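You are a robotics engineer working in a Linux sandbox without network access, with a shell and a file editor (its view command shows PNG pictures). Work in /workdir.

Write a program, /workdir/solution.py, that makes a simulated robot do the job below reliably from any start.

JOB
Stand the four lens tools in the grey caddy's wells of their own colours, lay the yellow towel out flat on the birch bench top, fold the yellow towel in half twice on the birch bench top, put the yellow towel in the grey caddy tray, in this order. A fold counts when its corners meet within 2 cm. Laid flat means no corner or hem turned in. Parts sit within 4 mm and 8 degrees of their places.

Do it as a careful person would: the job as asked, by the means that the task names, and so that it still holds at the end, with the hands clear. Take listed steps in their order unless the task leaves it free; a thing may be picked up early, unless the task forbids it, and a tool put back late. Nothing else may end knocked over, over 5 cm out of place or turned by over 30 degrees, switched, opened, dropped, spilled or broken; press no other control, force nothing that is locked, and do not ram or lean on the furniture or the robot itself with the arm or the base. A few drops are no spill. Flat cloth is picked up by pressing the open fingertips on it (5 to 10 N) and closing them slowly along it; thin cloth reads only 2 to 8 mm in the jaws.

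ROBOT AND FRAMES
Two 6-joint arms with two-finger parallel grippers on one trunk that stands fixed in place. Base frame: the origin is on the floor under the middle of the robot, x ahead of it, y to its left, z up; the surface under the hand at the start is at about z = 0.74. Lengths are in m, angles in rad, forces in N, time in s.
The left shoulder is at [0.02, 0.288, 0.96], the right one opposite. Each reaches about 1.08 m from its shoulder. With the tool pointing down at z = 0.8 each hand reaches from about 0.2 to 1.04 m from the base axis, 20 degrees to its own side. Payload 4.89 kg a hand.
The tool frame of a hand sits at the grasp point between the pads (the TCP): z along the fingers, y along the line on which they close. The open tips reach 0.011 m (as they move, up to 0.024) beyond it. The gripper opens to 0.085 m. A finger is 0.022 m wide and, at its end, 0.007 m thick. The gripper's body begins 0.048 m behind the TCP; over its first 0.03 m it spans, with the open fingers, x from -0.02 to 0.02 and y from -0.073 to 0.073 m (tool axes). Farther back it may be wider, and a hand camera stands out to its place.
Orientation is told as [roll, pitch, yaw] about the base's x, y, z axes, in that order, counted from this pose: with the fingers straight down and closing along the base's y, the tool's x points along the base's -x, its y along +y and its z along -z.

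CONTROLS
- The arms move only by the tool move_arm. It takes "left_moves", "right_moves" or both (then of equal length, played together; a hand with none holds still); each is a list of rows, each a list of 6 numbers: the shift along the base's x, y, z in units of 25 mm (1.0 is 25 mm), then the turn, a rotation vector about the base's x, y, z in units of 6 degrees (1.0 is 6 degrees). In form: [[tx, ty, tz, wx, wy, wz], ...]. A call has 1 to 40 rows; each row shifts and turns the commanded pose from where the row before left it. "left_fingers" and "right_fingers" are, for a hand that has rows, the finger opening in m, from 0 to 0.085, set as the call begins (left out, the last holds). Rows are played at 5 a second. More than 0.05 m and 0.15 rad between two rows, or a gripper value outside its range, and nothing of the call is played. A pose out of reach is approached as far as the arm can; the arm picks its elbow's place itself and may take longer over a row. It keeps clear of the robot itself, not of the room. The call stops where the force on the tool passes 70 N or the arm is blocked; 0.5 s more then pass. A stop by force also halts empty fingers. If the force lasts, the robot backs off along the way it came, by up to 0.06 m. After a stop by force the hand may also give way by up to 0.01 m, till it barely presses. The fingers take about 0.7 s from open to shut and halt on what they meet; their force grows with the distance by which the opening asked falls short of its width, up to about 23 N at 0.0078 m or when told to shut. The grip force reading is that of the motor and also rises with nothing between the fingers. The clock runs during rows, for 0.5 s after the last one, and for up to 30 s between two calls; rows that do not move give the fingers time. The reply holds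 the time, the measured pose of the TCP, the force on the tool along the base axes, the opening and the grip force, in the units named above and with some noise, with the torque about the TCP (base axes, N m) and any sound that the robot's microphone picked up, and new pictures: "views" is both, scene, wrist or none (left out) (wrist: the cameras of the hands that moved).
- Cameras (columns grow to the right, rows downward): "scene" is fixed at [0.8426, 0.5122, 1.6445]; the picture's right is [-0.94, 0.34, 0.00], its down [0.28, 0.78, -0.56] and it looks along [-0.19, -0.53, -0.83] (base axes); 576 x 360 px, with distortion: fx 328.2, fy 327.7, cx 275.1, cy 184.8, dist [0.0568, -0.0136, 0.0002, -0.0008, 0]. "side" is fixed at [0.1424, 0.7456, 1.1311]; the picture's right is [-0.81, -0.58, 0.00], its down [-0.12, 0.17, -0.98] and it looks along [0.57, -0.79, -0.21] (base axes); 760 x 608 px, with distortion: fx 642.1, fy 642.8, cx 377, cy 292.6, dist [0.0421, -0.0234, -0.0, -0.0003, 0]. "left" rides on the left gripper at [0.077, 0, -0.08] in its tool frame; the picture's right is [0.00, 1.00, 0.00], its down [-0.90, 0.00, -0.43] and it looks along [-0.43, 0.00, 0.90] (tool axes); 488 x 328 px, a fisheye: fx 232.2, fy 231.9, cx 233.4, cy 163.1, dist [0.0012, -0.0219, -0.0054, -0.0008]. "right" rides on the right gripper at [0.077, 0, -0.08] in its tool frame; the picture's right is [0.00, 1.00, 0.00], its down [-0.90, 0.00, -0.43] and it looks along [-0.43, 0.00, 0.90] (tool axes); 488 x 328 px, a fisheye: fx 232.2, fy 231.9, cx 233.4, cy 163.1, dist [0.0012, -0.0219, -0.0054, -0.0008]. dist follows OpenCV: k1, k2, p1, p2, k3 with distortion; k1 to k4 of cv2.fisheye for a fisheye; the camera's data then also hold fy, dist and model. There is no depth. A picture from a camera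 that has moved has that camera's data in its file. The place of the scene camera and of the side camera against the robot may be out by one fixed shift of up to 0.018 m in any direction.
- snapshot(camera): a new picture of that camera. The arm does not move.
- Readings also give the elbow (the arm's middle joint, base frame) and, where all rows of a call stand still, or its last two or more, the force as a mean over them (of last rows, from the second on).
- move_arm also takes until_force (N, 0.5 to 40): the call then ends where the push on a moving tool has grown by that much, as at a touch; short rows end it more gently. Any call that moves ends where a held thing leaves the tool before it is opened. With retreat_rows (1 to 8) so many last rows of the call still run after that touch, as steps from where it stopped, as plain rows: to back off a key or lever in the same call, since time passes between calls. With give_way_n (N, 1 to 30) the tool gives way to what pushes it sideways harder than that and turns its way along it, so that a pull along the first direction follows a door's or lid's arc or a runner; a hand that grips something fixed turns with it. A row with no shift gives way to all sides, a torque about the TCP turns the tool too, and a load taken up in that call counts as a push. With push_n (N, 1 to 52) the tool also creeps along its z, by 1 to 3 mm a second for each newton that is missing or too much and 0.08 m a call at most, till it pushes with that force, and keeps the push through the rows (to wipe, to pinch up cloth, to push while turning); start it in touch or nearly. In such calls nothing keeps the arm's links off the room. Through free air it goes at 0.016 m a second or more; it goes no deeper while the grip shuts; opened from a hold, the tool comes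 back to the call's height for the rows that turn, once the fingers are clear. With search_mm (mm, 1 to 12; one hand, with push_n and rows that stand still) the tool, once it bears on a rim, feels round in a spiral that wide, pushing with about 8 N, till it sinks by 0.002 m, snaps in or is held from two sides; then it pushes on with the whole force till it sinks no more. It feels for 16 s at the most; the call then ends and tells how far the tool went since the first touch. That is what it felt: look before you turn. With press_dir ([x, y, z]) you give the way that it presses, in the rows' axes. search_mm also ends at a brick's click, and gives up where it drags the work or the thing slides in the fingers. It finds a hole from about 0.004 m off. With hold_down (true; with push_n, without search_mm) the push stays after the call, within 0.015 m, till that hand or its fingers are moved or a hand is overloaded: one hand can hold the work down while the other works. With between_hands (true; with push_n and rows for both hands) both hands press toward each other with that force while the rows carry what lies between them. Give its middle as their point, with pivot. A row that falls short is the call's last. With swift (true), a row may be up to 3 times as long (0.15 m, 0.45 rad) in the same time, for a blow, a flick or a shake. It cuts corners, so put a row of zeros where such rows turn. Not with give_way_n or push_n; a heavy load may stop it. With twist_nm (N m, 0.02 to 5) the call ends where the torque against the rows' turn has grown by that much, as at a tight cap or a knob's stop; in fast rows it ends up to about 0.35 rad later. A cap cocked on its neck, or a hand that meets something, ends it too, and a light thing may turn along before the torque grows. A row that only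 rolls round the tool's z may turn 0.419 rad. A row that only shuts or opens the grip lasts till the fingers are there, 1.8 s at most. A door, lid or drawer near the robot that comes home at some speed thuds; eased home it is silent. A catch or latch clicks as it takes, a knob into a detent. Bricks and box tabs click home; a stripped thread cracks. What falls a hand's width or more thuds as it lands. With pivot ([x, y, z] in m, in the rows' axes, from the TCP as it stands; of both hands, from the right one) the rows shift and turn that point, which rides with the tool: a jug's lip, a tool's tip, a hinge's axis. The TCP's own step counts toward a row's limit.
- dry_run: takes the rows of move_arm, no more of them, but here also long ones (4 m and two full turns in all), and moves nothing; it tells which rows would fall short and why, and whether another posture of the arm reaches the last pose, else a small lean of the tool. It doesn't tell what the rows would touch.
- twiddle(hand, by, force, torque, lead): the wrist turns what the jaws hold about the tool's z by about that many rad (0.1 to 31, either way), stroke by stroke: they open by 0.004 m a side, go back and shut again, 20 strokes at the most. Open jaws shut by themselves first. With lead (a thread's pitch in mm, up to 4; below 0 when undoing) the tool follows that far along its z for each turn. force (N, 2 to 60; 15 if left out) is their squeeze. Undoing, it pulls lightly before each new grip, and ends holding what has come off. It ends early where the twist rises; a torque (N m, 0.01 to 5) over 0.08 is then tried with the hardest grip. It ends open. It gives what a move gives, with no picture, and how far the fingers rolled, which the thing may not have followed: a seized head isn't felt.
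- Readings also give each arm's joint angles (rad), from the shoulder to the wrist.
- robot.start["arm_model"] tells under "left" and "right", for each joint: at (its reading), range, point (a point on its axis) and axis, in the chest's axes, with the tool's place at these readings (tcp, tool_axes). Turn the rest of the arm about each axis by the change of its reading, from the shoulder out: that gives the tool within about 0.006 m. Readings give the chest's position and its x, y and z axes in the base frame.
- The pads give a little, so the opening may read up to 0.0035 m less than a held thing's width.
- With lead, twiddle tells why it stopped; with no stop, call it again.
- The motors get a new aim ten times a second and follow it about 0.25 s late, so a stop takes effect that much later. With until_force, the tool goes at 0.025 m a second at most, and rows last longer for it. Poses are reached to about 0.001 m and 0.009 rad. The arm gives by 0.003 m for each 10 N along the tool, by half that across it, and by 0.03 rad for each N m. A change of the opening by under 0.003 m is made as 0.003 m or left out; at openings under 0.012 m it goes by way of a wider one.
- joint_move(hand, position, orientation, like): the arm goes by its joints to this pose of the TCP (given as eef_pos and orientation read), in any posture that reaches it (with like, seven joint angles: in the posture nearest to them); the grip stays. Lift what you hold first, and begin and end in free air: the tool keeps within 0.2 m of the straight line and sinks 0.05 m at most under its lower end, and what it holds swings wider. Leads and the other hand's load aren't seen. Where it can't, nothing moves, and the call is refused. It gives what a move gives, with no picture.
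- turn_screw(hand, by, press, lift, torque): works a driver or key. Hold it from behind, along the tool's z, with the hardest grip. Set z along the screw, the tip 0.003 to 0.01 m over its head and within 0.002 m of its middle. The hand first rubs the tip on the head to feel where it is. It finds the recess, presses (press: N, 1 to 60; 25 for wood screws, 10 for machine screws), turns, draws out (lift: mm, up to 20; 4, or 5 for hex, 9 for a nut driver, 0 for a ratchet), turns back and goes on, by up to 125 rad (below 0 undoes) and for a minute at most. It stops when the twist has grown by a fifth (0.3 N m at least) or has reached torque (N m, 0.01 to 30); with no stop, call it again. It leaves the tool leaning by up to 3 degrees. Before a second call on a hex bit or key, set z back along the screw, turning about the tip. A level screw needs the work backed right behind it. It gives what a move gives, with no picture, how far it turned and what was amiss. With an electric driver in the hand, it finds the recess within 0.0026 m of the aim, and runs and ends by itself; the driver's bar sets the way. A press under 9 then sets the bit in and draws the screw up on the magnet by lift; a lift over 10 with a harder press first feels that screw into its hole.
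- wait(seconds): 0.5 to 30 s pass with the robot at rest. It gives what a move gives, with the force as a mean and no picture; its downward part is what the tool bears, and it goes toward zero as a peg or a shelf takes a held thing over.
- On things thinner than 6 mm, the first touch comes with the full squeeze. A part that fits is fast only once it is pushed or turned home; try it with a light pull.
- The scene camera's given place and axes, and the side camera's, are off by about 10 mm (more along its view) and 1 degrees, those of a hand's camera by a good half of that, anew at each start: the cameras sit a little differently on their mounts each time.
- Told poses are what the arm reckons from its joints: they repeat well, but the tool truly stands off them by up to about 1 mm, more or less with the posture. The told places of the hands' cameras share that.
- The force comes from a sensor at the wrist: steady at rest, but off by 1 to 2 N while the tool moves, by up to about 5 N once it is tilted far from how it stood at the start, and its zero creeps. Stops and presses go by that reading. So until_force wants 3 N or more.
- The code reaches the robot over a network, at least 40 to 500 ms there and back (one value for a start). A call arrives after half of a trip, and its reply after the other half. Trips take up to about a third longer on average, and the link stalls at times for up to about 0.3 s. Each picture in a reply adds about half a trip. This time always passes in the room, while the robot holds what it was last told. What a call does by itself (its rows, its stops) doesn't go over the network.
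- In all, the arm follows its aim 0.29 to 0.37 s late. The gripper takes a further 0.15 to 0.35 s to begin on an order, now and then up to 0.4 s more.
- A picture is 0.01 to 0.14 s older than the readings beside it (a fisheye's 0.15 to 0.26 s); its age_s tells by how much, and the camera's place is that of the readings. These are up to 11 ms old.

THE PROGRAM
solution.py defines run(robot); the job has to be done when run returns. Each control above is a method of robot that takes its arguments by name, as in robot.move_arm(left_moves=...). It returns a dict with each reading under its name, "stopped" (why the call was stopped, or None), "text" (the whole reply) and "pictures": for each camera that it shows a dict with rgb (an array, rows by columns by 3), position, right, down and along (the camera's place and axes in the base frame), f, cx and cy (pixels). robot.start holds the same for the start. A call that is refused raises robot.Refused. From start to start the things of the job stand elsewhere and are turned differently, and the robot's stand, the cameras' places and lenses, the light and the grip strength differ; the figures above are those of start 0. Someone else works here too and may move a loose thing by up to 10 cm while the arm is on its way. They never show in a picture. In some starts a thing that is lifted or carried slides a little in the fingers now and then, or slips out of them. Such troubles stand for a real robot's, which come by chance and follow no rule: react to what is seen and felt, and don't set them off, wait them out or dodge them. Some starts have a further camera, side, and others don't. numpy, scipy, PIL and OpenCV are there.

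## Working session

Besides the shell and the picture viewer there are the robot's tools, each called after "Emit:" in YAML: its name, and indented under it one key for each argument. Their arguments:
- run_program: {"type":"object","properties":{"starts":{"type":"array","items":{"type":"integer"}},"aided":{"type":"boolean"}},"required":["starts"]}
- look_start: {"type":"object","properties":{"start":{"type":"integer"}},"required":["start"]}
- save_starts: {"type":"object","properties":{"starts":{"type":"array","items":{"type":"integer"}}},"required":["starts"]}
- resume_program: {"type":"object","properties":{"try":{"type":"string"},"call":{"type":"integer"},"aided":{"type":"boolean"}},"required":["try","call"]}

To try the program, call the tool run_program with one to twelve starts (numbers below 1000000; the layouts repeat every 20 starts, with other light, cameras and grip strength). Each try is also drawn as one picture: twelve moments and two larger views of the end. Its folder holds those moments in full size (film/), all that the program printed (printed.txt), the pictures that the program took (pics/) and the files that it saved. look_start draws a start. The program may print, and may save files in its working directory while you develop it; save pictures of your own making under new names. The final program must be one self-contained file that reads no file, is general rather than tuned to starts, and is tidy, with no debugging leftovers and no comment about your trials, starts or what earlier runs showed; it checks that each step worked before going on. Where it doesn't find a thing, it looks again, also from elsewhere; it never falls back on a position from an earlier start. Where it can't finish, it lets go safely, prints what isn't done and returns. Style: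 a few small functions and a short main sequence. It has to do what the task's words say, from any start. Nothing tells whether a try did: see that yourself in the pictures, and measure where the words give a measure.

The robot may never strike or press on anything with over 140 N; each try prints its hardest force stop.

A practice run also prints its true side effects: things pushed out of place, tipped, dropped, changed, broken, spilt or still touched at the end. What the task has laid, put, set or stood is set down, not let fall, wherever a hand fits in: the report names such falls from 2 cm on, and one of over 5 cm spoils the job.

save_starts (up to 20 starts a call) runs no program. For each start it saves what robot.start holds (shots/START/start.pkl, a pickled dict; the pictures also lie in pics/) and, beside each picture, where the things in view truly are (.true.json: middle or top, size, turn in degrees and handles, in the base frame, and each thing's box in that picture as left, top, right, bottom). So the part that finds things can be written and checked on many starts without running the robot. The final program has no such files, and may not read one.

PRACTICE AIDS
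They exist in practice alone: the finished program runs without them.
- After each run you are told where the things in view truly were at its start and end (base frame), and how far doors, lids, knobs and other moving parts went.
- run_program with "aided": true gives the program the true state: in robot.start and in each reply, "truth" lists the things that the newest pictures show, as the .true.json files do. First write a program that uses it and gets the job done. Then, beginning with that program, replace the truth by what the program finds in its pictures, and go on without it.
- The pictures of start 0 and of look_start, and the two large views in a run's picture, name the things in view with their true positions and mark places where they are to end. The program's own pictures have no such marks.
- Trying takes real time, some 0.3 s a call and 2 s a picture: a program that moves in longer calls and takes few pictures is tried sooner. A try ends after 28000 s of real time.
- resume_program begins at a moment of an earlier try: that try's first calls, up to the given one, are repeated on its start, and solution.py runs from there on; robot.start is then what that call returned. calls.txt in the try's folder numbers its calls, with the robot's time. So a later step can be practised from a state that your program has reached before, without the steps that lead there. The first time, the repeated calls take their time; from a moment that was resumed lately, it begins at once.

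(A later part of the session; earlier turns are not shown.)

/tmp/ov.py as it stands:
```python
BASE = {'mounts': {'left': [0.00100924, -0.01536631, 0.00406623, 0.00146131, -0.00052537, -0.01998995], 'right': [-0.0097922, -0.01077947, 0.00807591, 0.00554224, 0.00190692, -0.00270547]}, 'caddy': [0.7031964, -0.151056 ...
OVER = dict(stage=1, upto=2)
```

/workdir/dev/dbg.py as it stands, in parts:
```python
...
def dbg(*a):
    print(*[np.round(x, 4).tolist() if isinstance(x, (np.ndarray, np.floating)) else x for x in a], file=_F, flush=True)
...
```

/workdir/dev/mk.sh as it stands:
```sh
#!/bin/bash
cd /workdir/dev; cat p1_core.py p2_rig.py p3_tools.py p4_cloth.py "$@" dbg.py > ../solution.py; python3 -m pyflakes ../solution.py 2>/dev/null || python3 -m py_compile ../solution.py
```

```bash
cd /workdir/dev; for s in 157 162 146; do echo == $s; awk '/^REPORT push/&&!f{f=1} f' ../runs/053_start$s/dbg.txt | cut -c1-200 | head -48; done
```

```text
== 157
REPORT push 0.0628 0.016
#156 t=384.5 r=989 6 L [0.7544, 0.106, 0.8142] [0, 1, 0] F[-0.5, -0.6, 0.8] w0.0705/0 {'left_fingers': 0.07}
#157 t=388.1 r=993 7 L [0.7552, 0.1065, 0.7558] [0, 0, 0] F[0.0, 0.8, 1.7] w0.0705/0 {'until_force': 4} stopped in row 7 (left hand): the force on the tool changed by as much as was asked; the command
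#158 t=390.9 r=1006 10 L [0.6806, 0.1071, 0.7556] [0, 0, 0] F[0.5, 0.4, 0.6] w0.0705/0 {'push_n': 3, 'press_dir': [0, 0, -1]}
#159 t=392.4 r=1011 3 L [0.6907, 0.1072, 0.8148] [0, 0, 0] F[0.0, 0.4, 0.3] w0.0705/0 {}
#160 t=394.6 r=1016 7 L [0.6516, 0.1174, 1.0062] [0, 12, 0] F[-0.6, -0.7, 1.1] w0.0852/0 R [0.4451, -0.2627, 1.0203] [0, 0, 0] F[0.3, 0.8, 0.1] w0.0852/0 {'views': 'wrist', 'left_fingers': 0.085, 'rig
      towel [[0.671, 0.186, 0.742], [0.669, 0.18, 0.741], [0.666, 0.179, 0.751], [0.672, 0.182, 0.744]] 0.757 0.23
REPORT push -0.0024 -0.0135
#161 t=397.6 r=1020 9 L [0.4996, 0.4798, 1.0094] [0, 0, 0] F[0.2, -0.1, 0.5] w0.0852/0 {}
#162 t=401.0 r=1024 12 R [0.5498, 0.1068, 0.8508] [-16, -15, 94] F[0.0, -0.5, 0.3] w0.0852/0 {'right_fingers': 0.085}
REPORT slant 58
#164 t=403.3 r=1026 6 R [0.5162, 0.1063, 0.7253] [-59, -8, 104] F[-0.2, -1.2, -0.2] w0.0852/0 {}
#165 t=406.1 r=1029 6 R [0.5662, 0.1059, 0.7243] [-59, -8, 103] F[-0.1, -1.4, 0.0] w0.0852/0 {'until_force': 5}
#166 t=407.5 r=1034 3 R [0.5515, 0.1042, 0.7413] [-59, -8, 103] F[-0.9, -1.0, -0.4] w0.0552/0 {'right_fingers': 0.055}
#167 t=409.0 r=1040 3 R [0.5426, 0.1038, 0.7547] [-59, -8, 103] F[-0.4, -1.4, -0.8] w0.0285/0 {'right_fingers': 0.028}
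#168 t=410.8 r=1050 5 R [0.5331, 0.1024, 0.7607] [-59, -8, 104] F[-0.3, -1.1, 2.4] w0.0033/35 {'right_fingers': 0.0}
#169 t=412.9 r=1065 6 R [0.4977, 0.1029, 0.8127] [-10, -16, 93] F[0.8, -0.2, -0.2] w0.0033/36 {}
#170 t=415.5 r=1084 9 R [0.6592, 0.103, 0.8169] [15, -15, 86] F[0.5, 0.6, 0.6] w0.0033/36 {}
#171 t=417.6 r=1094 6 R [0.7706, 0.0812, 0.8179] [16, -15, 56] F[0.5, 0.2, 0.8] w0.0033/36 {}
#172 t=419.6 r=1105 6 R [0.842, 0.001, 0.8209] [21, -15, 9] F[0.2, -0.2, 0.6] w0.0033/36 {}
#173 t=421.7 r=1115 6 R [0.8405, -0.1093, 0.8205] [26, -14, -6] F[0.6, -0.4, 0.0] w0.0033/36 {}
#174 t=423.6 r=1125 5 R [0.842, -0.1883, 0.8114] [26, -15, -6] F[0.5, -0.4, 0.3] w0.0033/36 {}
#175 t=425.2 r=1134 4 R [0.8419, -0.2522, 0.7822] [31, -14, -8] F[0.4, 0.8, 0.9] w0.0033/36 {}
#176 t=427.1 r=1142 1 R [0.8419, -0.2521, 0.7822] [31, -14, -8] F[0.4, 0.0, 0.3] w0.0351/0 {'right_fingers': 0.035}
#177 t=429.1 r=1148 6 R [0.8202, -0.291, 0.8483] [31, -14, -8] F[0.4, -0.1, 0.4] w0.0351/0 {}
#178 t=431.5 r=1152 7 R [0.8673, -0.1986, 0.9822] [0, 3, 0] F[-0.3, 0.1, 0.3] w0.0852/0 {'views': 'wrist', 'right_fingers': 0.085}
      towel [[0.877, -0.089, 0.745], [0.863, -0.086, 0.758], [0.897, -0.128, 0.745], [0.884, -0.102, 0.748]] 0.782 0.27
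REPORT tray [-0.1117, -0.0747] [0.0814, 0.1152] ('TRUE', [15, 19, 28, 29, 44, 56], 0.782)
FOLD2 [0.1786, 0.1574, 0.1518, 0.1556] [0.0095, 0.0115, 0.0052, 0.0051] ('TRUE', [15, 19, 28, 29, 44, 56], 0.782) [0] {}
#179 t=433.5 r=1154 5 R [0.8458, -0.1023, 0.8142] [-1, 0, 0] F[0.2, 0.6, 0.0] w0.0000/30 {'right_fingers': 0.0}
#180 t=436.4 r=1161 7 R [0.8466, -0.1025, 0.7711] [0, 0, 0] F[-0.2, 0.4, 2.0] w0.0000/29 {'until_force': 4} stopped in row 6 (right hand): the force on the tool changed by as much as was asked; the co
#181 t=437.9 r=1168 3 R [0.8465, -0.1239, 0.7717] [0, 0, 0] F[0.4, 2.7, 2.9] w0.0000/28 {'push_n': 3, 'press_dir': [0, 0, -1]}
#182 t=439.3 r=1174 3 R [0.8465, -0.1146, 0.8292] [0, 0, 0] F[0.2, 0.6, -0.6] w0.0000/29 {}
#183 t=441.4 r=1178 6 R [0.8672, -0.1989, 0.9822] [0, 3, 0] F[0.4, 0.6, -0.1] w0.0852/0 {'views': 'wrist', 'right_fingers': 0.085}
      towel [[0.876, -0.099, 0.747], [0.868, -0.092, 0.748], [0.898, -0.128, 0.745], [0.883, -0.103, 0.748]] 0.771 0.27
REPORT tray [-0.1116, -0.0846] [0.0812, 0.1058] ('TRUE', [8, 11, 19, 29, 36, 47], 0.771)
#184 t=443.4 r=1180 5 R [0.7662, -0.2005, 0.9802] [-1, 0, 0] F[0.3, 0.3, 0.2] w0.0852/0 {'views': 'wrist'}
#185 t=445.7 r=1184 7 R [0.6054, -0.199, 0.91] [0, -38, 0] F[-0.6, -0.9, -0.6] w0.0852/0 {'views': 'wrist'}
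inspect [-0.0009, 0.0013, -0.0206] [-0.0001, 0.0001, 0.0001]
   feet [0.001, 0.002, 0.002, 0.001]
#186 t=447.1 r=1185 1 L [0.5003, 0.4795, 1.01] [0, 0, 0] F[0.3, -0.3, 1.2] w0.0852/0 {}
#187 t=449.5 r=1187 8 R [0.4999, -0.48, 1.0104] [0, 0, 0] F[0.0, 0.1, 0.1] w0.0852/0 {}
== 162
REPORT push 0.0564 0.0131
#181 t=458.5 r=1220 6 L [0.651, 0.1159, 0.8146] [0, 0, 0] F[0.2, 0.3, -0.2] w0.0699/0 {'left_fingers': 0.07}
#182 t=462.1 r=1224 7 L [0.651, 0.1155, 0.7565] [0, 0, 0] F[1.0, -0.2, 1.4] w0.0699/0 {'until_force': 4} stopped in row 7 (left hand): the force on the tool changed by as much as was asked; the comman
#183 t=465.1 r=1234 9 L [0.5835, 0.116, 0.7562] [0, 0, 0] F[1.7, -0.9, 2.1] w0.0705/1 {'push_n': 3, 'press_dir': [0, 0, -1]}
#184 t=466.6 r=1238 3 L [0.5932, 0.1161, 0.8157] [0, 0, 0] F[0.7, -0.6, -1.5] w0.0699/0 {}
#185 t=468.9 r=1242 7 L [0.5541, 0.1176, 1.0053] [0, 12, 0] F[1.2, -1.6, -1.1] w0.0847/0 R [0.3476, -0.2628, 1.02] [0, 0, 0] F[0.1, 0.6, 0.0] w0.0851/0 {'views': 'wrist', 'left_fingers': 0.085, 'right
      towel [[0.57, 0.192, 0.741], [0.562, 0.189, 0.75], [0.565, 0.19, 0.748], [0.568, 0.193, 0.749]] 0.751 0.23
REPORT push -0.0047 -0.0152
#186 t=472.2 r=1246 9 L [0.5002, 0.4809, 1.0096] [0, 0, 0] F[0.1, -1.1, -0.3] w0.0847/0 {}
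#187 t=475.5 r=1248 12 R [0.4511, 0.1147, 0.8501] [-16, -15, 94] F[-0.2, -0.4, -0.8] w0.0851/0 {'right_fingers': 0.085}
REPORT slant 42
#193 t=478.9 r=1252 4 R [0.4302, 0.1138, 0.7357] [-43, -12, 101] F[-0.1, -0.3, -1.2] w0.0851/0 {}
#194 t=481.9 r=1257 5 R [0.4793, 0.1133, 0.7342] [-43, -12, 101] F[-0.1, -0.2, -1.7] w0.0851/0 {'until_force': 5}
#195 t=483.5 r=1262 3 R [0.4642, 0.1116, 0.7497] [-43, -12, 101] F[0.2, 0.4, -2.1] w0.0553/0 {'right_fingers': 0.055}
#196 t=485.1 r=1268 3 R [0.4508, 0.1104, 0.7618] [-43, -12, 101] F[0.4, 0.1, -2.0] w0.0283/0 {'right_fingers': 0.028}
#197 t=487.0 r=1275 5 R [0.4399, 0.1102, 0.7666] [-44, -12, 101] F[0.1, 0.2, 2.5] w0.0072/23 {'right_fingers': 0.0}
#198 t=488.7 r=1284 4 R [0.4005, 0.1104, 0.811] [-10, -16, 93] F[-0.4, -0.4, -1.4] w0.0068/20 {}
#199 t=491.5 r=1298 9 R [0.5616, 0.11, 0.8166] [16, -15, 86] F[-0.4, -0.1, -0.4] w0.0065/20 {}
#200 t=493.7 r=1309 6 R [0.6711, 0.0877, 0.8176] [16, -15, 56] F[-0.3, -0.3, -0.5] w0.0061/19 {}
#201 t=495.8 r=1320 6 R [0.7437, 0.0009, 0.8226] [21, -15, 9] F[-0.1, -0.2, -1.4] w0.0061/18 {}
#202 t=498.6 r=1330 6 R [0.7411, -0.1107, 0.8203] [25, -14, -7] F[-0.5, -0.3, -1.5] w0.0051/36 {}
#203 t=500.6 r=1342 5 R [0.7425, -0.1908, 0.8107] [26, -15, -7] F[0.0, 0.0, -1.5] w0.0051/36 {}
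#204 t=502.4 r=1353 4 R [0.7413, -0.2542, 0.7822] [32, -14, -8] F[-0.7, 1.9, 1.9] w0.0055/36 {}
#205 t=504.0 r=1360 1 R [0.7412, -0.2548, 0.7817] [31, -14, -8] F[-0.2, -0.6, -1.1] w0.0355/0 {'right_fingers': 0.035}
#206 t=506.2 r=1367 6 R [0.7194, -0.2938, 0.8488] [31, -14, -8] F[-0.1, -0.6, -2.1] w0.0355/0 {}
#207 t=508.8 r=1370 8 R [0.8043, -0.2008, 0.9755] [0, 12, 0] F[0.1, 0.1, 0.2] w0.0851/0 {'views': 'wrist', 'right_fingers': 0.085}
      towel [[0.811, -0.116, 0.746], [0.818, -0.156, 0.745], [0.82, -0.147, 0.746], [0.813, -0.124, 0.745]] 0.773 0.26
REPORT tray [-0.0905, -0.0873] [0.0797, 0.0814] ('TRUE', [8, 9, 24, 32, 32, 41], 0.773)
FOLD2 [0.1696, 0.159, 0.1373, 0.1572] [0.0057, 0.0081, 0.0024, 0.0029] ('TRUE', [8, 9, 24, 32, 32, 41], 0.773) [0] {}
#208 t=511.0 r=1372 5 R [0.7841, -0.1037, 0.8142] [0, 0, 0] F[-0.7, -0.2, 0.1] w0.0000/29 {'right_fingers': 0.0}
#209 t=514.1 r=1376 7 R [0.7844, -0.1037, 0.768] [0, 0, 0] F[0.1, 0.2, 1.0] w0.0000/26 {'until_force': 4} stopped in row 7 (right hand): the force on the tool changed by as much as was asked; the comm
#210 t=515.7 r=1381 3 R [0.784, -0.1247, 0.7679] [0, 0, -1] F[-0.4, 4.8, 4.1] w0.0000/29 {'push_n': 3, 'press_dir': [0, 0, -1]}
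#211 t=517.2 r=1386 3 R [0.7847, -0.1155, 0.8261] [0, 0, 0] F[-0.2, 0.2, -1.1] w0.0000/30 {}
#212 t=519.3 r=1389 6 R [0.8041, -0.2011, 0.976] [0, 12, 0] F[0.2, 0.2, 0.1] w0.0851/0 {'views': 'wrist', 'right_fingers': 0.085}
      towel [[0.812, -0.12, 0.753], [0.818, -0.156, 0.745], [0.82, -0.147, 0.746], [0.813, -0.132, 0.745]] 0.773 0.25
REPORT tray [-0.0904, -0.0884] [0.0801, 0.079] ('TRUE', [9, 14, 17, 25, 29, 37], 0.773)
#213 t=521.7 r=1393 6 R [0.6662, -0.201, 0.9801] [0, 1, 0] F[-0.1, 0.3, -0.2] w0.0851/0 {'views': 'wrist'}
#214 t=524.3 r=1395 7 R [0.5035, -0.199, 0.9097] [0, -38, -1] F[-0.5, 0.4, -1.0] w0.0851/0 {'views': 'wrist'}
inspect [-0.003, 0.0017, -0.0018] [-0.0006, -0.0002, -0.0003]
   feet [0.002, 0.002, 0.002, 0.001]
#215 t=525.8 r=1397 1 L [0.5002, 0.4799, 1.0098] [0, 0, 0] F[0.3, -0.4, -0.3] w0.0847/0 {}
#216 t=528.2 r=1398 7 R [0.5001, -0.4799, 1.0101] [0, 0, 0] F[-0.1, 0.7, -0.2] w0.0851/0 {}
== 146
REPORT push 0.0717 0.0245
#170 t=375.6 r=1156 6 L [0.67, 0.0041, 0.8143] [0, 0, 0] F[0.0, 0.2, 0.0] w0.0703/0 {'left_fingers': 0.07}
#171 t=378.9 r=1159 7 L [0.6698, 0.0036, 0.7559] [0, 0, 0] F[1.3, 0.2, 0.9] w0.0703/0 {'until_force': 4} stopped in row 7 (left hand): the force on the tool changed by as much as was asked; the comman
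#172 t=381.8 r=1170 11 L [0.5871, 0.0039, 0.7558] [0, 0, 0] F[2.8, -0.3, 2.5] w0.0703/1 {'push_n': 3, 'press_dir': [0, 0, -1]}
#173 t=383.2 r=1174 3 L [0.5969, 0.004, 0.8155] [0, 0, 0] F[0.6, -0.2, -0.1] w0.0703/0 {}
#174 t=385.3 r=1179 7 L [0.5581, 0.0071, 1.0055] [0, 12, 0] F[1.0, 0.2, -0.1] w0.0852/0 R [0.3512, -0.3728, 1.0201] [0, 0, 0] F[-0.3, 0.1, -0.3] w0.0848/0 {'views': 'wrist', 'left_fingers': 0.085, 'ri
      towel [[0.573, 0.086, 0.746], [0.573, 0.079, 0.741], [0.58, 0.078, 0.748], [0.581, 0.081, 0.744]] 0.752 0.26
REPORT push 0.003 -0.0273
#175 t=388.2 r=1183 11 L [0.4998, 0.4804, 1.0095] [-1, 0, 0] F[0.8, -0.3, -0.1] w0.0852/0 {}
#176 t=391.3 r=1186 12 R [0.4559, 0.0059, 0.8514] [-15, -15, 94] F[0.7, -0.2, 0.6] w0.0848/0 {'right_fingers': 0.085}
REPORT slant 38
#183 t=392.9 r=1189 3 R [0.4363, 0.0048, 0.7376] [-39, -13, 100] F[0.3, 1.2, 2.4] w0.0848/0 {}
#184 t=395.6 r=1195 5 R [0.4857, 0.0049, 0.7365] [-39, -13, 100] F[0.3, 0.7, 2.0] w0.0848/0 {'until_force': 5}
#185 t=396.8 r=1200 3 R [0.4689, 0.0032, 0.7522] [-39, -13, 100] F[0.1, 0.9, 1.3] w0.0552/1 {'right_fingers': 0.055}
#186 t=398.1 r=1206 3 R [0.4563, 0.0017, 0.7632] [-39, -13, 100] F[-2.1, 1.0, 0.2] w0.0283/2 {'right_fingers': 0.028}
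#187 t=399.7 r=1214 5 R [0.4451, 0.0013, 0.7666] [-40, -12, 100] F[1.5, 1.3, 2.9] w0.0065/36 {'right_fingers': 0.0}
#188 t=401.2 r=1225 4 R [0.4046, 0.0019, 0.8124] [-10, -16, 93] F[0.7, 0.4, -0.7] w0.0060/37 {}
#189 t=403.8 r=1239 9 R [0.5649, 0.0018, 0.8168] [15, -15, 86] F[0.4, 0.0, -1.5] w0.0060/37 {}
#190 t=405.6 r=1247 6 R [0.6694, -0.0201, 0.8171] [16, -15, 56] F[1.1, 0.2, -0.2] w0.0060/37 {}
#191 t=407.5 r=1259 6 R [0.741, -0.0977, 0.822] [20, -15, 10] F[0.8, 1.1, 0.5] w0.0056/36 {}
#192 t=409.3 r=1270 6 R [0.7398, -0.2091, 0.8214] [26, -14, -7] F[1.4, 1.2, 0.7] w0.0056/37 {}
#193 t=411.0 r=1279 5 R [0.7394, -0.2888, 0.8103] [26, -14, -7] F[1.5, 1.2, 0.5] w0.0056/36 {}
#194 t=412.4 r=1286 4 R [0.7405, -0.3521, 0.7819] [31, -14, -8] F[1.3, 1.8, 0.8] w0.0056/37 {}
#195 t=413.9 r=1292 1 R [0.7405, -0.3521, 0.7818] [31, -14, -8] F[1.5, 1.2, 0.8] w0.0348/0 {'right_fingers': 0.035}
#196 t=415.7 r=1297 6 R [0.7189, -0.39, 0.8486] [31, -14, -8] F[2.0, 1.3, 0.1] w0.0348/0 {}
#197 t=417.8 r=1300 7 R [0.8025, -0.2992, 0.9758] [0, 12, 0] F[-0.2, -0.5, -0.7] w0.0852/0 {'views': 'wrist', 'right_fingers': 0.085}
      towel [[0.827, -0.244, 0.747], [0.814, -0.235, 0.751], [0.822, -0.245, 0.745], [0.821, -0.24, 0.746]] 0.764 0.26
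REPORT tray [-0.0844, -0.0947] [0.0786, 0.065] ('TRUE', [5, 5, 7, 10, 14, 16], 0.764)
FOLD2 [0.1569, 0.1552, 0.1556, 0.1593] [0.0076, 0.0008, 0.0002, 0.0063] ('TRUE', [5, 5, 7, 10, 14, 16], 0.764) [0] {}
#198 t=419.6 r=1302 5 R [0.7934, -0.2203, 0.8139] [0, 0, 0] F[-0.3, -0.1, 0.3] w0.0000/30 {'right_fingers': 0.0}
#199 t=422.4 r=1306 7 R [0.7932, -0.2204, 0.7677] [0, 0, 0] F[-0.9, 0.2, 1.9] w0.0000/30 {'until_force': 4} stopped in row 7 (right hand): the force on the tool changed by as much as was asked; the co
#200 t=423.7 r=1310 3 R [0.7933, -0.2419, 0.7678] [0, 0, 0] F[0.6, 2.3, 2.6] w0.0000/30 {'push_n': 3, 'press_dir': [0, 0, -1]}
#201 t=425.1 r=1314 3 R [0.793, -0.2325, 0.8266] [0, 0, 0] F[-0.1, -0.4, -0.4] w0.0000/29 {}
#202 t=426.9 r=1317 6 R [0.803, -0.2986, 0.9762] [0, 12, 0] F[0.0, 0.1, -1.0] w0.0852/0 {'views': 'wrist', 'right_fingers': 0.085}
      towel [[0.826, -0.246, 0.747], [0.816, -0.239, 0.749], [0.823, -0.248, 0.745], [0.821, -0.242, 0.746]] 0.763 0.26
REPORT tray [-0.0844, -0.0986] [0.0787, 0.061] ('TRUE', [4, 6, 6, 7, 12, 12], 0.763)
#203 t=428.8 r=1319 6 R [0.665, -0.299, 0.98] [0, 0, 0] F[0.0, -0.4, -0.5] w0.0852/0 {'views': 'wrist'}
#204 t=430.9 r=1322 7 R [0.5023, -0.2973, 0.9101] [0, -38, 0] F[-0.4, 0.3, 2.3] w0.0852/0 {'views': 'wrist'}
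inspect [-0.0015, 0.0025, -0.0104] [-0.0005, 0.0, -0.0001]
   feet [-0.0, 0.001, 0.001, 0.001]
#205 t=432.0 r=1323 1 L [0.4998, 0.48, 1.0098] [0, 0, 0] F[0.5, -0.1, 0.1] w0.0852/0 {}
#206 t=433.9 r=1325 5 R [0.5, -0.4802, 1.0108] [0, 0, 0] F[-0.5, 0.0, -0.2] w0.0852/0 {}
```

```bash
cd /workdir/dev; cat packs.py; cat tr.py; python3 packs.py 053 2,3 6 1.0
```

```text
import sys,pickle,glob; sys.path.insert(0,'..')
exec(open('rounds.py').read().split("def panels")[0])
def packs(runs,stages):
  for r in runs.split(','):
    for run in sorted(glob.glob('../runs/%s_start*'%r),key=lambda r:int(r.split('start')[-1])):
        try: L=pickle.load(open(run+'/log.pkl','rb'))
        except Exception: continue
        last=None; m=[e for e in L if e['tag']=='mounts'][0]
        for e in L:
            if e['tag']=='pic': last=e
            if e['tag']=='fold' and e['stage'] in stages and e['outline'] is not None:
                h='right' if e['stage']==3 else 'left'
                t=towel(last['st']); c=np.array(t['own_corners']) if t else None
                g=max(round(1000*np.linalg.norm(a-b)) for a,b in itertools.combinations(c,2)) if t else -1
                yield run.split('start')[-1],e,View(last['st']['pictures'][h],m['mounts'][h]),c,g
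if __name__=='__main__':
    ims=[];lab=[]
    for s,e,v,c,g in packs(sys.argv[1],[int(a) for a in sys.argv[2]]):
        im,f=topdown(v,middle(e['outline']),0.1,0.0007,0.008)
        if c is not None:
            for p in c: cv2.circle(im,f(p),2,(0,0,255),1)
        ims.append(im); lab.append('%s F%d gap %d'%(s,e['stage'],g))
    mont(ims,'/tmp/a.png',int(sys.argv[3]),float(sys.argv[4]),lab)
import sys,pickle,glob,re,ast,numpy as np
exec(open('rounds.py').read().split("def panels")[0])
for r in sys.argv[1].split(','):
  for run in sorted(glob.glob('../runs/%s_start*'%r),key=lambda r:int(r.split('start')[-1])):
    try: L=pickle.load(open(run+'/log.pkl','rb'))
    except Exception: continue
    on=False; last=None; s=''; prev=None
    for e in L:
        if e['tag']=='pic' and towel(e['st']): last=e
        if e['tag']=='fold' and e['stage']==1:
            c=np.array(towel(last['st'])['own_corners']); o=np.argsort(c[:,0]); near=o[:2][np.argsort(c[o[:2],2])]
            idx=list(near)+[next(j for j in o[2:] if abs(j-i) in (1,3)) for i in near]
        if e['tag']=='fold' and e['stage']==2: on=True; n0=last['n']
        if on and e is last:
            c=np.array(towel(last['st'])['own_corners'])[idx]; d=np.round(1000*(c[:2]-c[2:].mean(0))).astype(int)
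            t='%d,%d,%d/%d,%d,%d'%tuple(d.ravel())
            if t!=prev: s+=' [%d] %s'%(e['n']-n0,t)
            prev=t
        if e['tag']=='fold' and e['stage']==3: on=False; print(run.split('start')[-1],s); s=''Traceback (most recent call last):
  File "/workdir/dev/packs.py", line 18, in <module>
    for s,e,v,c,g in packs(sys.argv[1],[int(a) for a in sys.argv[2]]):
                                        ~~~^^^
ValueError: invalid literal for int() with base 10: ','
```

```bash
cd /workdir/dev; cat > pu.py <<'E'
import glob,re,ast,sys,numpy as np
for d in sorted(glob.glob('../runs/04[2-9]_start*')+glob.glob('../runs/05*_start*')):
    try: L=open(d+'/dbg.txt').read().split('\n')
    except Exception: continue
    s=''; on=False; w=None
    for i,l in enumerate(L):
        if l.startswith('FOLD2') and not on: f2=re.search(r"'TRUE', (\[.*?\]), ([\d.]+)",l); f2=(ast.literal_eval(f2[1])[-1],f2[2]) if f2 else None
        if l.startswith('REPORT push'): on=True; s+=' push(%d,%d)'%tuple(1000*float(x) for x in l.split()[2:4])
        if on and l.startswith('REPORT slant'): s+=' slant'+l.split()[2]
        if on and l.startswith('#') and "'right_fingers': 0.0}" in l and w is None: w=re.search(r'w([\d.]+/\d+)',l)[1]; s+=' w'+w
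        if on and l.startswith('REPORT tray'):
            t=re.search(r"'TRUE', (\[.*?\]), ([\d.]+)",l); a=re.findall(r'\[[^\[\]]*\]',l)
            s+=' | %s %s'%((np.array(ast.literal_eval(a[0])+ast.literal_eval(a[1]))*1000).round().astype(int).tolist(), (ast.literal_eval(t[1])[-1],t[2]) if t else None)
    if s: print(d[8:].replace('_start','.'),f2,s)
E
python3 pu.py; python3 packs.py 053 23 6 1.0
```

```text
Traceback (most recent call last):
  File "/workdir/dev/pu.py", line 13, in <module>
    s+=' | %s %s'%((np.array(ast.literal_eval(a[0])+ast.literal_eval(a[1]))*1000).round().astype(int).tolist(), (ast.literal_eval(t[1])[-1],t[2]) if t else None)
                                                                     ~^^^
IndexError: list index out of range
```

View /tmp/a.png

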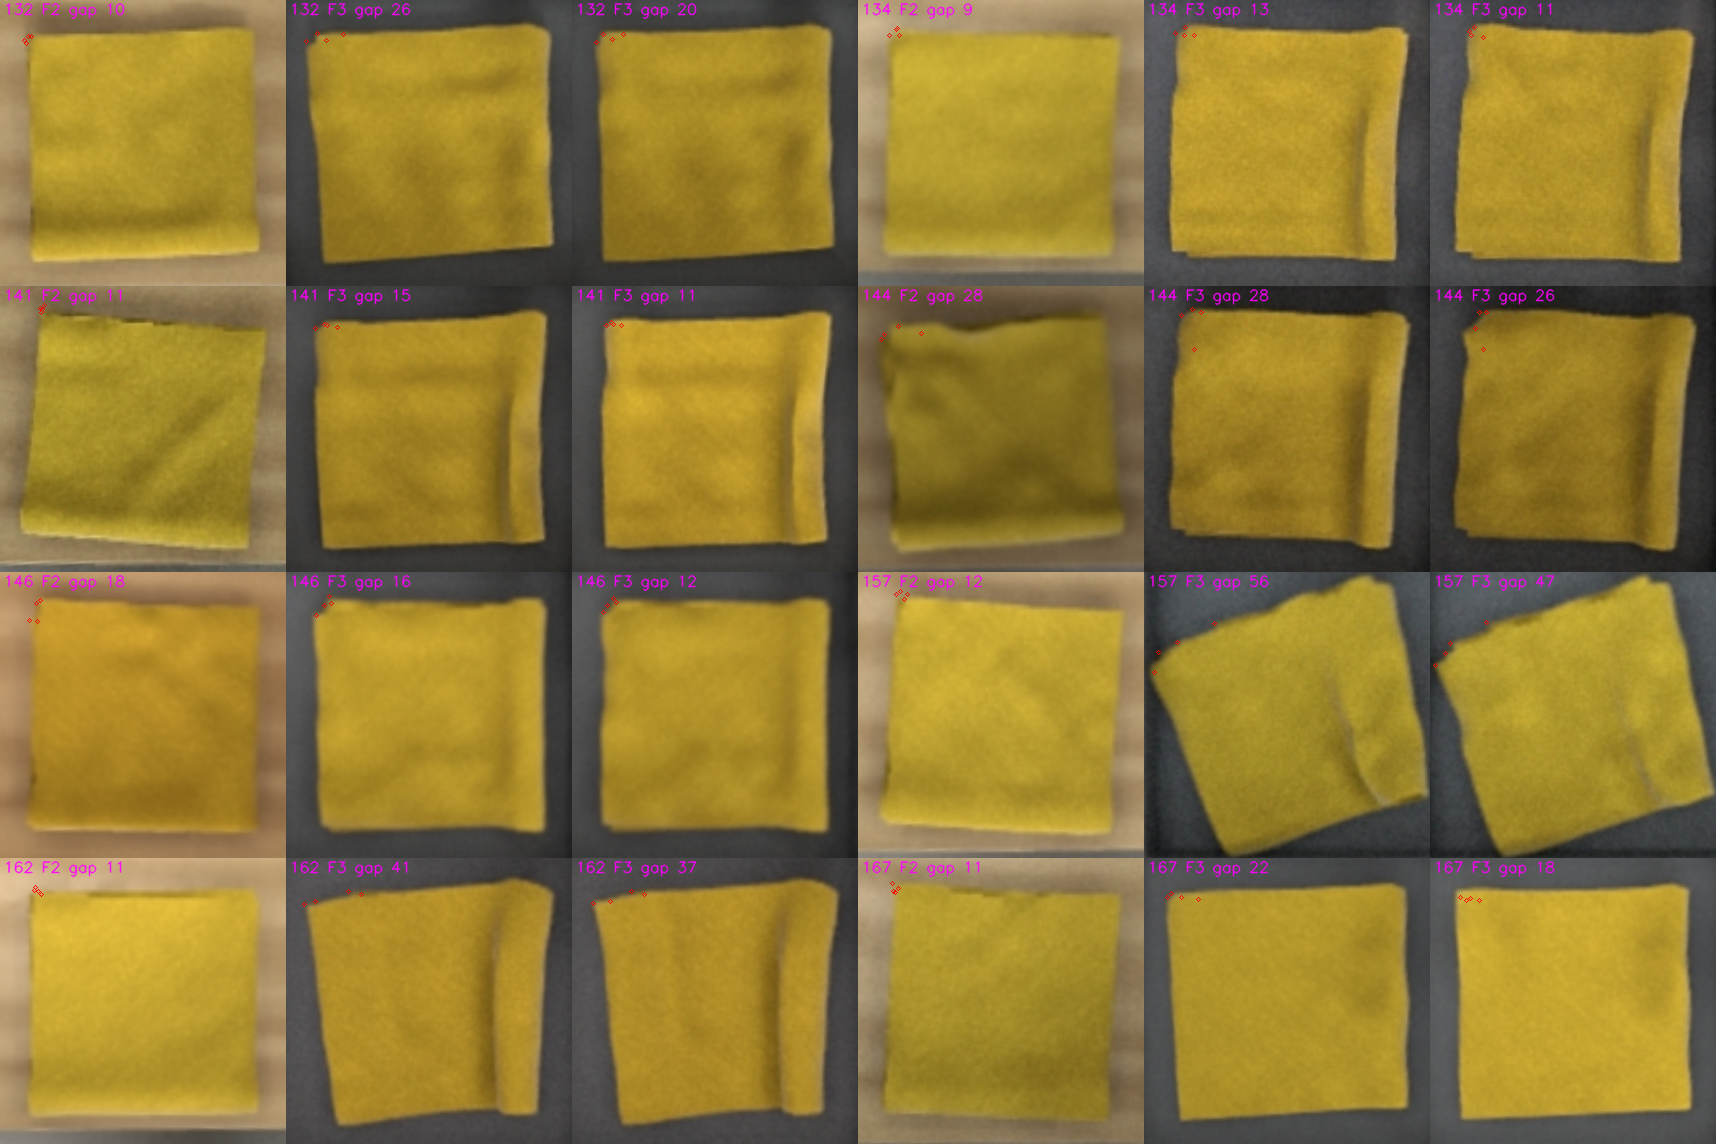

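```bash
cd /workdir/dev; sed -i "s/if on and l.startswith('REPORT tray'):/if on and l.startswith('REPORT tray') and l.count('[')>=3:/" pu.py; python3 pu.py; python3 tr.py 053
```

```text
042.71 (7, '0.755')  push(52,10) push(1,-20) w0.0066/34
042.72 (20, '0.775')  push(46,0) push(0,-24) w0.0081/17
042.74 (24, '0.762')  push(45,0) push(2,-23) w0.0140/30
042.78 (81, '0.776')  push(33,3) push(3,-25) w0.0000/19
042.81 (20, '0.76')  push(49,6) push(0,-21) w0.0072/22
042.89 (15, '0.764')  push(43,-1) push(3,-26) w0.0112/22
044.8 (20, '0.766')  push(59,13) push(0,-17) w0.0105/31
045.8 (20, '0.766')  push(58,12) push(0,-17) w0.0089/24
046.102 (13, '0.759')  push(45,0) push(3,-20) slant42 w0.0071/39
046.107 (37, '0.766')  push(36,-5) push(-1,-19) slant58 w0.0070/33
046.110 (202, '0.766')  push(35,-7) push(-2,-12) slant42 w0.0060/19
046.90 (168, '0.775')  push(42,2) push(1,-19) slant42 w0.0137/27
046.92 (28, '0.764')  push(51,6) push(-1,-18) slant58 w0.0059/16
046.93 (196, '0.774')  push(55,7) push(4,-26) slant58 w0.0144/32
046.95 (22, '0.761')  push(69,22) push(0,-20) slant58 w0.0044/34
046.96 (19, '0.763')  push(48,2) push(2,-25) slant58 w0.0122/28
046.97 (24, '0.764')  push(49,5) push(0,-17) slant58 w0.0064/3
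046.98 (65, '0.771')  push(41,-2) push(1,-20) slant35 w0.0127/24
049.111 (13, '0.758')  push(67,21) push(3,-27) slant58 w0.0040/43
049.112 (18, '0.759')  push(72,24) push(1,-16) slant58 w0.0048/24
049.113 (13, '0.756')  push(61,15) push(1,-21) slant58 w0.0135/32
049.114 (7, '0.755')  push(74,27) push(1,-19) slant58 w0.0065/32
049.116 (8, '0.758')  push(58,13) push(0,-20) slant58 w0.0062/23
049.125 (13, '0.756')  push(55,10) push(-1,-23) slant38 w0.0079/22
049.126 (11, '0.758')  push(58,16) push(0,-22) slant38 w0.0080/12
049.127 (10, '0.756')  push(66,18) push(0,-20) slant58 w0.0077/21
049.128 (15, '0.761')  push(66,19) push(-2,-19) slant58 w0.0045/38
050.131 (16, '0.756')  push(59,16) push(0,-21) slant58 w0.0064/38 | [-90, -92, 77, 70] (16, '0.767') | [-90, -96, 77, 64] (13, '0.764')
050.133 (7, '0.757')  push(55,9) push(-4,-16) slant58 w0.0048/26 | [-80, -101, 82, 61] (13, '0.766') | [-80, -102, 83, 59] (12, '0.766')
050.135 (14, '0.757')  push(72,25) push(3,-26) slant58 w0.0041/42 | [-81, -86, 80, 77] (7, '0.76') | [-80, -90, 82, 74] (16, '0.767')
050.140 (12, '0.754')  push(68,23) push(0,-19) slant58 w0.0065/28 | [-85, -90, 79, 70] (14, '0.769') | [-86, -95, 78, 62] (16, '0.769')
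050.142 (14, '0.759')  push(69,21) push(1,-23) slant42 w0.0071/28 | [-82, -94, 84, 68] (11, '0.764') | [-83, -98, 87, 64] (9, '0.765')
050.143 (13, '0.761')  push(65,19) push(0,-22) slant58 w0.0061/41 | [-84, -94, 79, 69] (8, '0.764') | [-84, -97, 79, 66] (9, '0.763')
050.145 (12, '0.758')  push(59,13) push(1,-23) slant38 w0.0060/38 | [-85, -98, 82, 72] (14, '0.762') | [-86, -101, 82, 69] (11, '0.762')
050.147 (8, '0.756')  push(64,15) push(2,-21) slant58 w0.0132/38 | [-90, -89, 80, 74] (10, '0.763') | [-90, -91, 80, 68] (11, '0.767')
050.150 (13, '0.756')  push(59,17) push(-1,-22) slant46 w0.0068/34 | [-88, -94, 76, 66] (19, '0.765') | [-87, -100, 76, 59] (12, '0.761')
053.132 (10, '0.757')  push(68,21) push(2,-21) slant58 w0.0145/22 | [-86, -80, 79, 87] (26, '0.77') | [-85, -81, 79, 81] (20, '0.77')
053.134 (9, '0.756')  push(56,12) push(-2,-20) slant58 w0.0068/25 | [-85, -92, 78, 72] (13, '0.767') | [-86, -94, 80, 70] (11, '0.766')
053.141 (11, '0.755')  push(60,18) push(-1,-18) slant58 w0.0073/24 | [-82, -88, 82, 72] (15, '0.766') | [-82, -90, 82, 68] (11, '0.766')
053.144 (28, '0.763')  push(63,19) push(0,-23) slant58 w0.0067/30 | [-85, -94, 86, 72] (28, '0.766') | [-84, -97, 87, 70] (26, '0.766')
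053.146 (18, '0.757')  push(71,24) push(3,-27) slant38 w0.0065/36 | [-84, -95, 79, 65] (16, '0.764') | [-84, -99, 79, 61] (12, '0.763')
053.157 (12, '0.758')  push(62,16) push(-2,-13) slant58 w0.0033/35 | [-112, -75, 81, 115] (56, '0.782') | [-112, -85, 81, 106] (47, '0.771')
053.162 (11, '0.755')  push(56,13) push(-4,-15) slant42 w0.0072/23 | [-90, -87, 80, 81] (41, '0.773') | [-90, -88, 80, 79] (37, '0.773')
053.167 (11, '0.755')  push(67,20) push(1,-21) slant58 w0.0132/32 | [-88, -80, 77, 86] (22, '0.767') | [-86, -83, 77, 80] (18, '0.766')
132  [1] 4,-5,6/4,-3,2 [7] 0,-4,4/2,-3,2 [25] 2,-22,-3/-2,-10,-1
132 
134  [1] -2,-5,5/3,-4,3 [7] -5,-4,6/2,-5,5 [25] -4,-10,0/-4,-3,1
134 
141  [1] -4,1,8/-2,-1,4 [7] -7,2,8/-4,0,6 [25] 0,-12,-1/1,-5,1
141 
144  [1] 7,2,15/1,12,2 [7] 0,6,16/1,12,2 [25] 14,-10,-1/16,-4,1
144 
146  [1] 15,-5,7/13,-2,-2 [7] 7,-4,4/8,-1,0 [30] 1,-6,-4/0,-1,-3
146 
157  [1] 2,-5,9/4,0,1 [7] -4,-4,9/2,-1,2 [25] 27,-41,-7/14,-14,-4
157 
162  [1] -4,-5,6/-2,-3,4 [7] -7,-4,5/-4,-3,3 [29] 6,-36,-1/8,-27,0
162 
167  [1] -2,0,9/4,2,5 [7] -5,1,10/2,2,9 [25] -3,-20,-1/-2,-9,-1
167 
```

```bash
cd /workdir/dev; grep -n -i "crease_overhang\|\"hang\"\|overhang" old/*/*.py e*.py x*.py queue.txt 2>/dev/null | cut -c1-210 | head -50; cat x9.py; cat ov.sh; ls -d ../runs/0[3-4]* | sed 's/.*runs.//' | tr '\n' ' '
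```

```text
old/v12/e8.py:6:               inset1=(0.018,), opening1=(0.045,), force1=(7,), drop1=(0.008,), release1=(0.025,), overhang1=(0.028,), short=(0.008,),
old/v12/e8.py:8:               overhang=(0.028,), slant=(50,), drop3=(0.018,), release3=(0.04,))
old/v12/p4_cloth.py:425:    goal = np.array([bench.front + TOWEL / 2 - P("overhang1"), bench.spot[1] - 0.09])
old/v12/p4_cloth.py:471:    back, travel = corners[:2].mean(axis=0) + [0.011, 0], corners[2:, 0].mean() - bench.front + P("overhang")
old/v13/e8.py:6:               inset1=(0.018,), opening1=(0.045,), force1=(7,), drop1=(0.008,), release1=(0.025,), overhang1=(0.028,), short=(0.008,),
old/v13/e8.py:8:               overhang=(0.042,), slant=(60,), drop3=(0.022,), release3=(0.035,))
old/v13/p4_cloth.py:441:    end = np.array([bench.front + TOWEL / 2 - P("overhang1") - pair.half, bench.spot[1] - 0.13])
old/v13/p4_cloth.py:498:    goal = bench.front + TOWEL / 2 - P("overhang")
old/v14/e8.py:6:               inset1=(0.018,), opening1=(0.045,), force1=(7,), drop1=(0.008,), release1=(0.025,), overhang1=(0.028,), short=(0.008,),
old/v14/e8.py:8:               overhang=(0.042,), slant=(37,), slant2=(35,), arc=(0.3,), drop3=(0.022,), release3=(0.035,))
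old/v14/p4_cloth.py:441:    end = np.array([bench.front + TOWEL / 2 - P("overhang1") - pair.half, bench.spot[1] - 0.13])
old/v14/p4_cloth.py:461:def take_at_edge(rig, places, slant, overhang):
old/v14/p4_cloth.py:467:    rig.move(poses(0.085, overhang + 0.008, 0.1, 15), fingers=0.085)
old/v14/p4_cloth.py:468:    rig.move(poses(0.085, overhang + 0.008), views="wrist")
old/v14/p4_cloth.py:471:        rig.move(poses(opening, P("arc") * opening * overhang / 0.055), fingers=opening, rest=2 if opening else 4, views="wrist")
old/v14/p4_cloth.py:479:    if not take_at_edge(rig, grips, P("slant2"), P("overhang1")):
old/v14/p4_cloth.py:500:    goal = bench.front + TOWEL / 2 - P("overhang")
old/v14/p4_cloth.py:519:    if xy is None or not take_at_edge(rig, {"right": xy}, P("slant"), P("overhang")):
old/v15/e8.py:6:               inset1=(0.018,), opening1=(0.045,), force1=(7,), drop1=(0.008,), release1=(0.025,), overhang1=(0.028,), short=(0.008,),
old/v15/e8.py:8:               overhang=(0.042,), slant=(58,), slant2=(50,), drop3=(0.022,), release3=(0.035,))
old/v15/p4_cloth.py:462:    end = np.array([bench.front + TOWEL / 2 - P("overhang1") - pair.half, bench.spot[1] - 0.13])
old/v15/p4_cloth.py:482:def take_at_edge(rig, places, slant, overhang):
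old/v15/p4_cloth.py:488:    before, under = (0.085, overhang + 0.008), (0.085, 0)
old/v15/p4_cloth.py:489:    rig.move({h: [finger_pose(h, xy - [overhang, 0], 0.09, 15, 0.085)] for h, xy in places.items()}, fingers=0.085)
old/v15/p4_cloth.py:503:    if not take_at_edge(rig, grips, P("slant2"), P("overhang1")):
old/v15/p4_cloth.py:524:    goal = bench.front + TOWEL / 2 - P("overhang")
old/v15/p4_cloth.py:543:    if xy is None or not take_at_edge(rig, {"right": xy}, P("slant"), P("overhang")):
old/v16/e8.py:6:               inset1=(0.018,), opening1=(0.045,), force1=(7,), drop1=(0.008,), release1=(0.025,), overhang1=(0.017, 0.021), short=(0.008,),
old/v16/e8.py:8:               overhang=(0.042,), slant=(58,), slant2=(50,), drop3=(0.022,), release3=(0.035,))
old/v16/p4_cloth.py:466:    end = np.array([bench.front + TOWEL / 2 - P("overhang1") - pair.half, bench.spot[1] - 0.13])
old/v16/p4_cloth.py:486:def take_at_edge(rig, places, slant, overhang):
old/v16/p4_cloth.py:492:    before, under = (0.085, overhang + 0.008), (0.085, 0)
old/v16/p4_cloth.py:493:    rig.move({h: [finger_pose(h, xy - [overhang, 0], 0.09, 15, 0.085)] for h, xy in places.items()}, fingers=0.085)
old/v16/p4_cloth.py:507:    if not take_at_edge(rig, grips, P("slant2"), P("overhang1")):
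old/v16/p4_cloth.py:529:    goal = bench.front + TOWEL / 2 - P("overhang")
old/v16/p4_cloth.py:548:    if xy is None or not take_at_edge(rig, {"right": xy}, P("slant"), P("overhang")):
e8.py:6:               inset1=(0.018,), opening1=(0.045,), force1=(7,), drop1=(0.008,), release1=(0.025,), overhang1=(0.017, 0.021), short=(0.008,),
e8.py:8:               overhang=(0.042,), slant=(58,), slant2=(50,), drop3=(0.022,), release3=(0.035,))
PATIENCE = 0
#!/bin/bash
# ov.sh xN.py RUN.START "overrides"
cd /workdir/dev; python3 - "$2" > /tmp/ov.py <<'PY'
import sys,pickle
r,s=sys.argv[1].split('.'); m=[e for e in pickle.load(open(f'../runs/{r}_start{s}/log.pkl','rb')) if e['tag']=='mounts'][0]
print('BASE =',dict(mounts={h:v.tolist() for h,v in m['mounts'].items()},caddy=m['caddy'].tolist()))
PY
echo "OVER = dict($3)" >> /tmp/ov.py; ./mk.sh ${E:-e8.py} $1 /tmp/ov.py
030_start56 030_start57 030_start58 030_start59 030_start60 030_start61 030_start62 030_start63 030_start66 030_start67 030_start68 030_start69 031_start8 032_start8 033_start8 034_start8 035_start8 036_start8 037_start8 038_start8 039_start8 040_start8 041_start8 042_start70 042_start71 042_start72 042_start73 042_start74 042_start75 042_start76 042_start78 042_start81 042_start85 042_start87 042_start89 043_start18 044_start8 045_start8 046_start102 046_start105 046_start107 046_start109 046_start110 046_start90 046_start92 046_start93 046_start95 046_start96 046_start97 046_start98 047_start102 047_start105 047_start107 047_start109 047_start110 047_start90 047_start92 047_start93 047_start95 047_start96 047_start97 047_start98 048_start8 049_start111 049_start112 049_start113 049_start114 049_start116 049_start118 049_start122 049_start125 049_start126 049_start127 049_start128 049_start130 
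```

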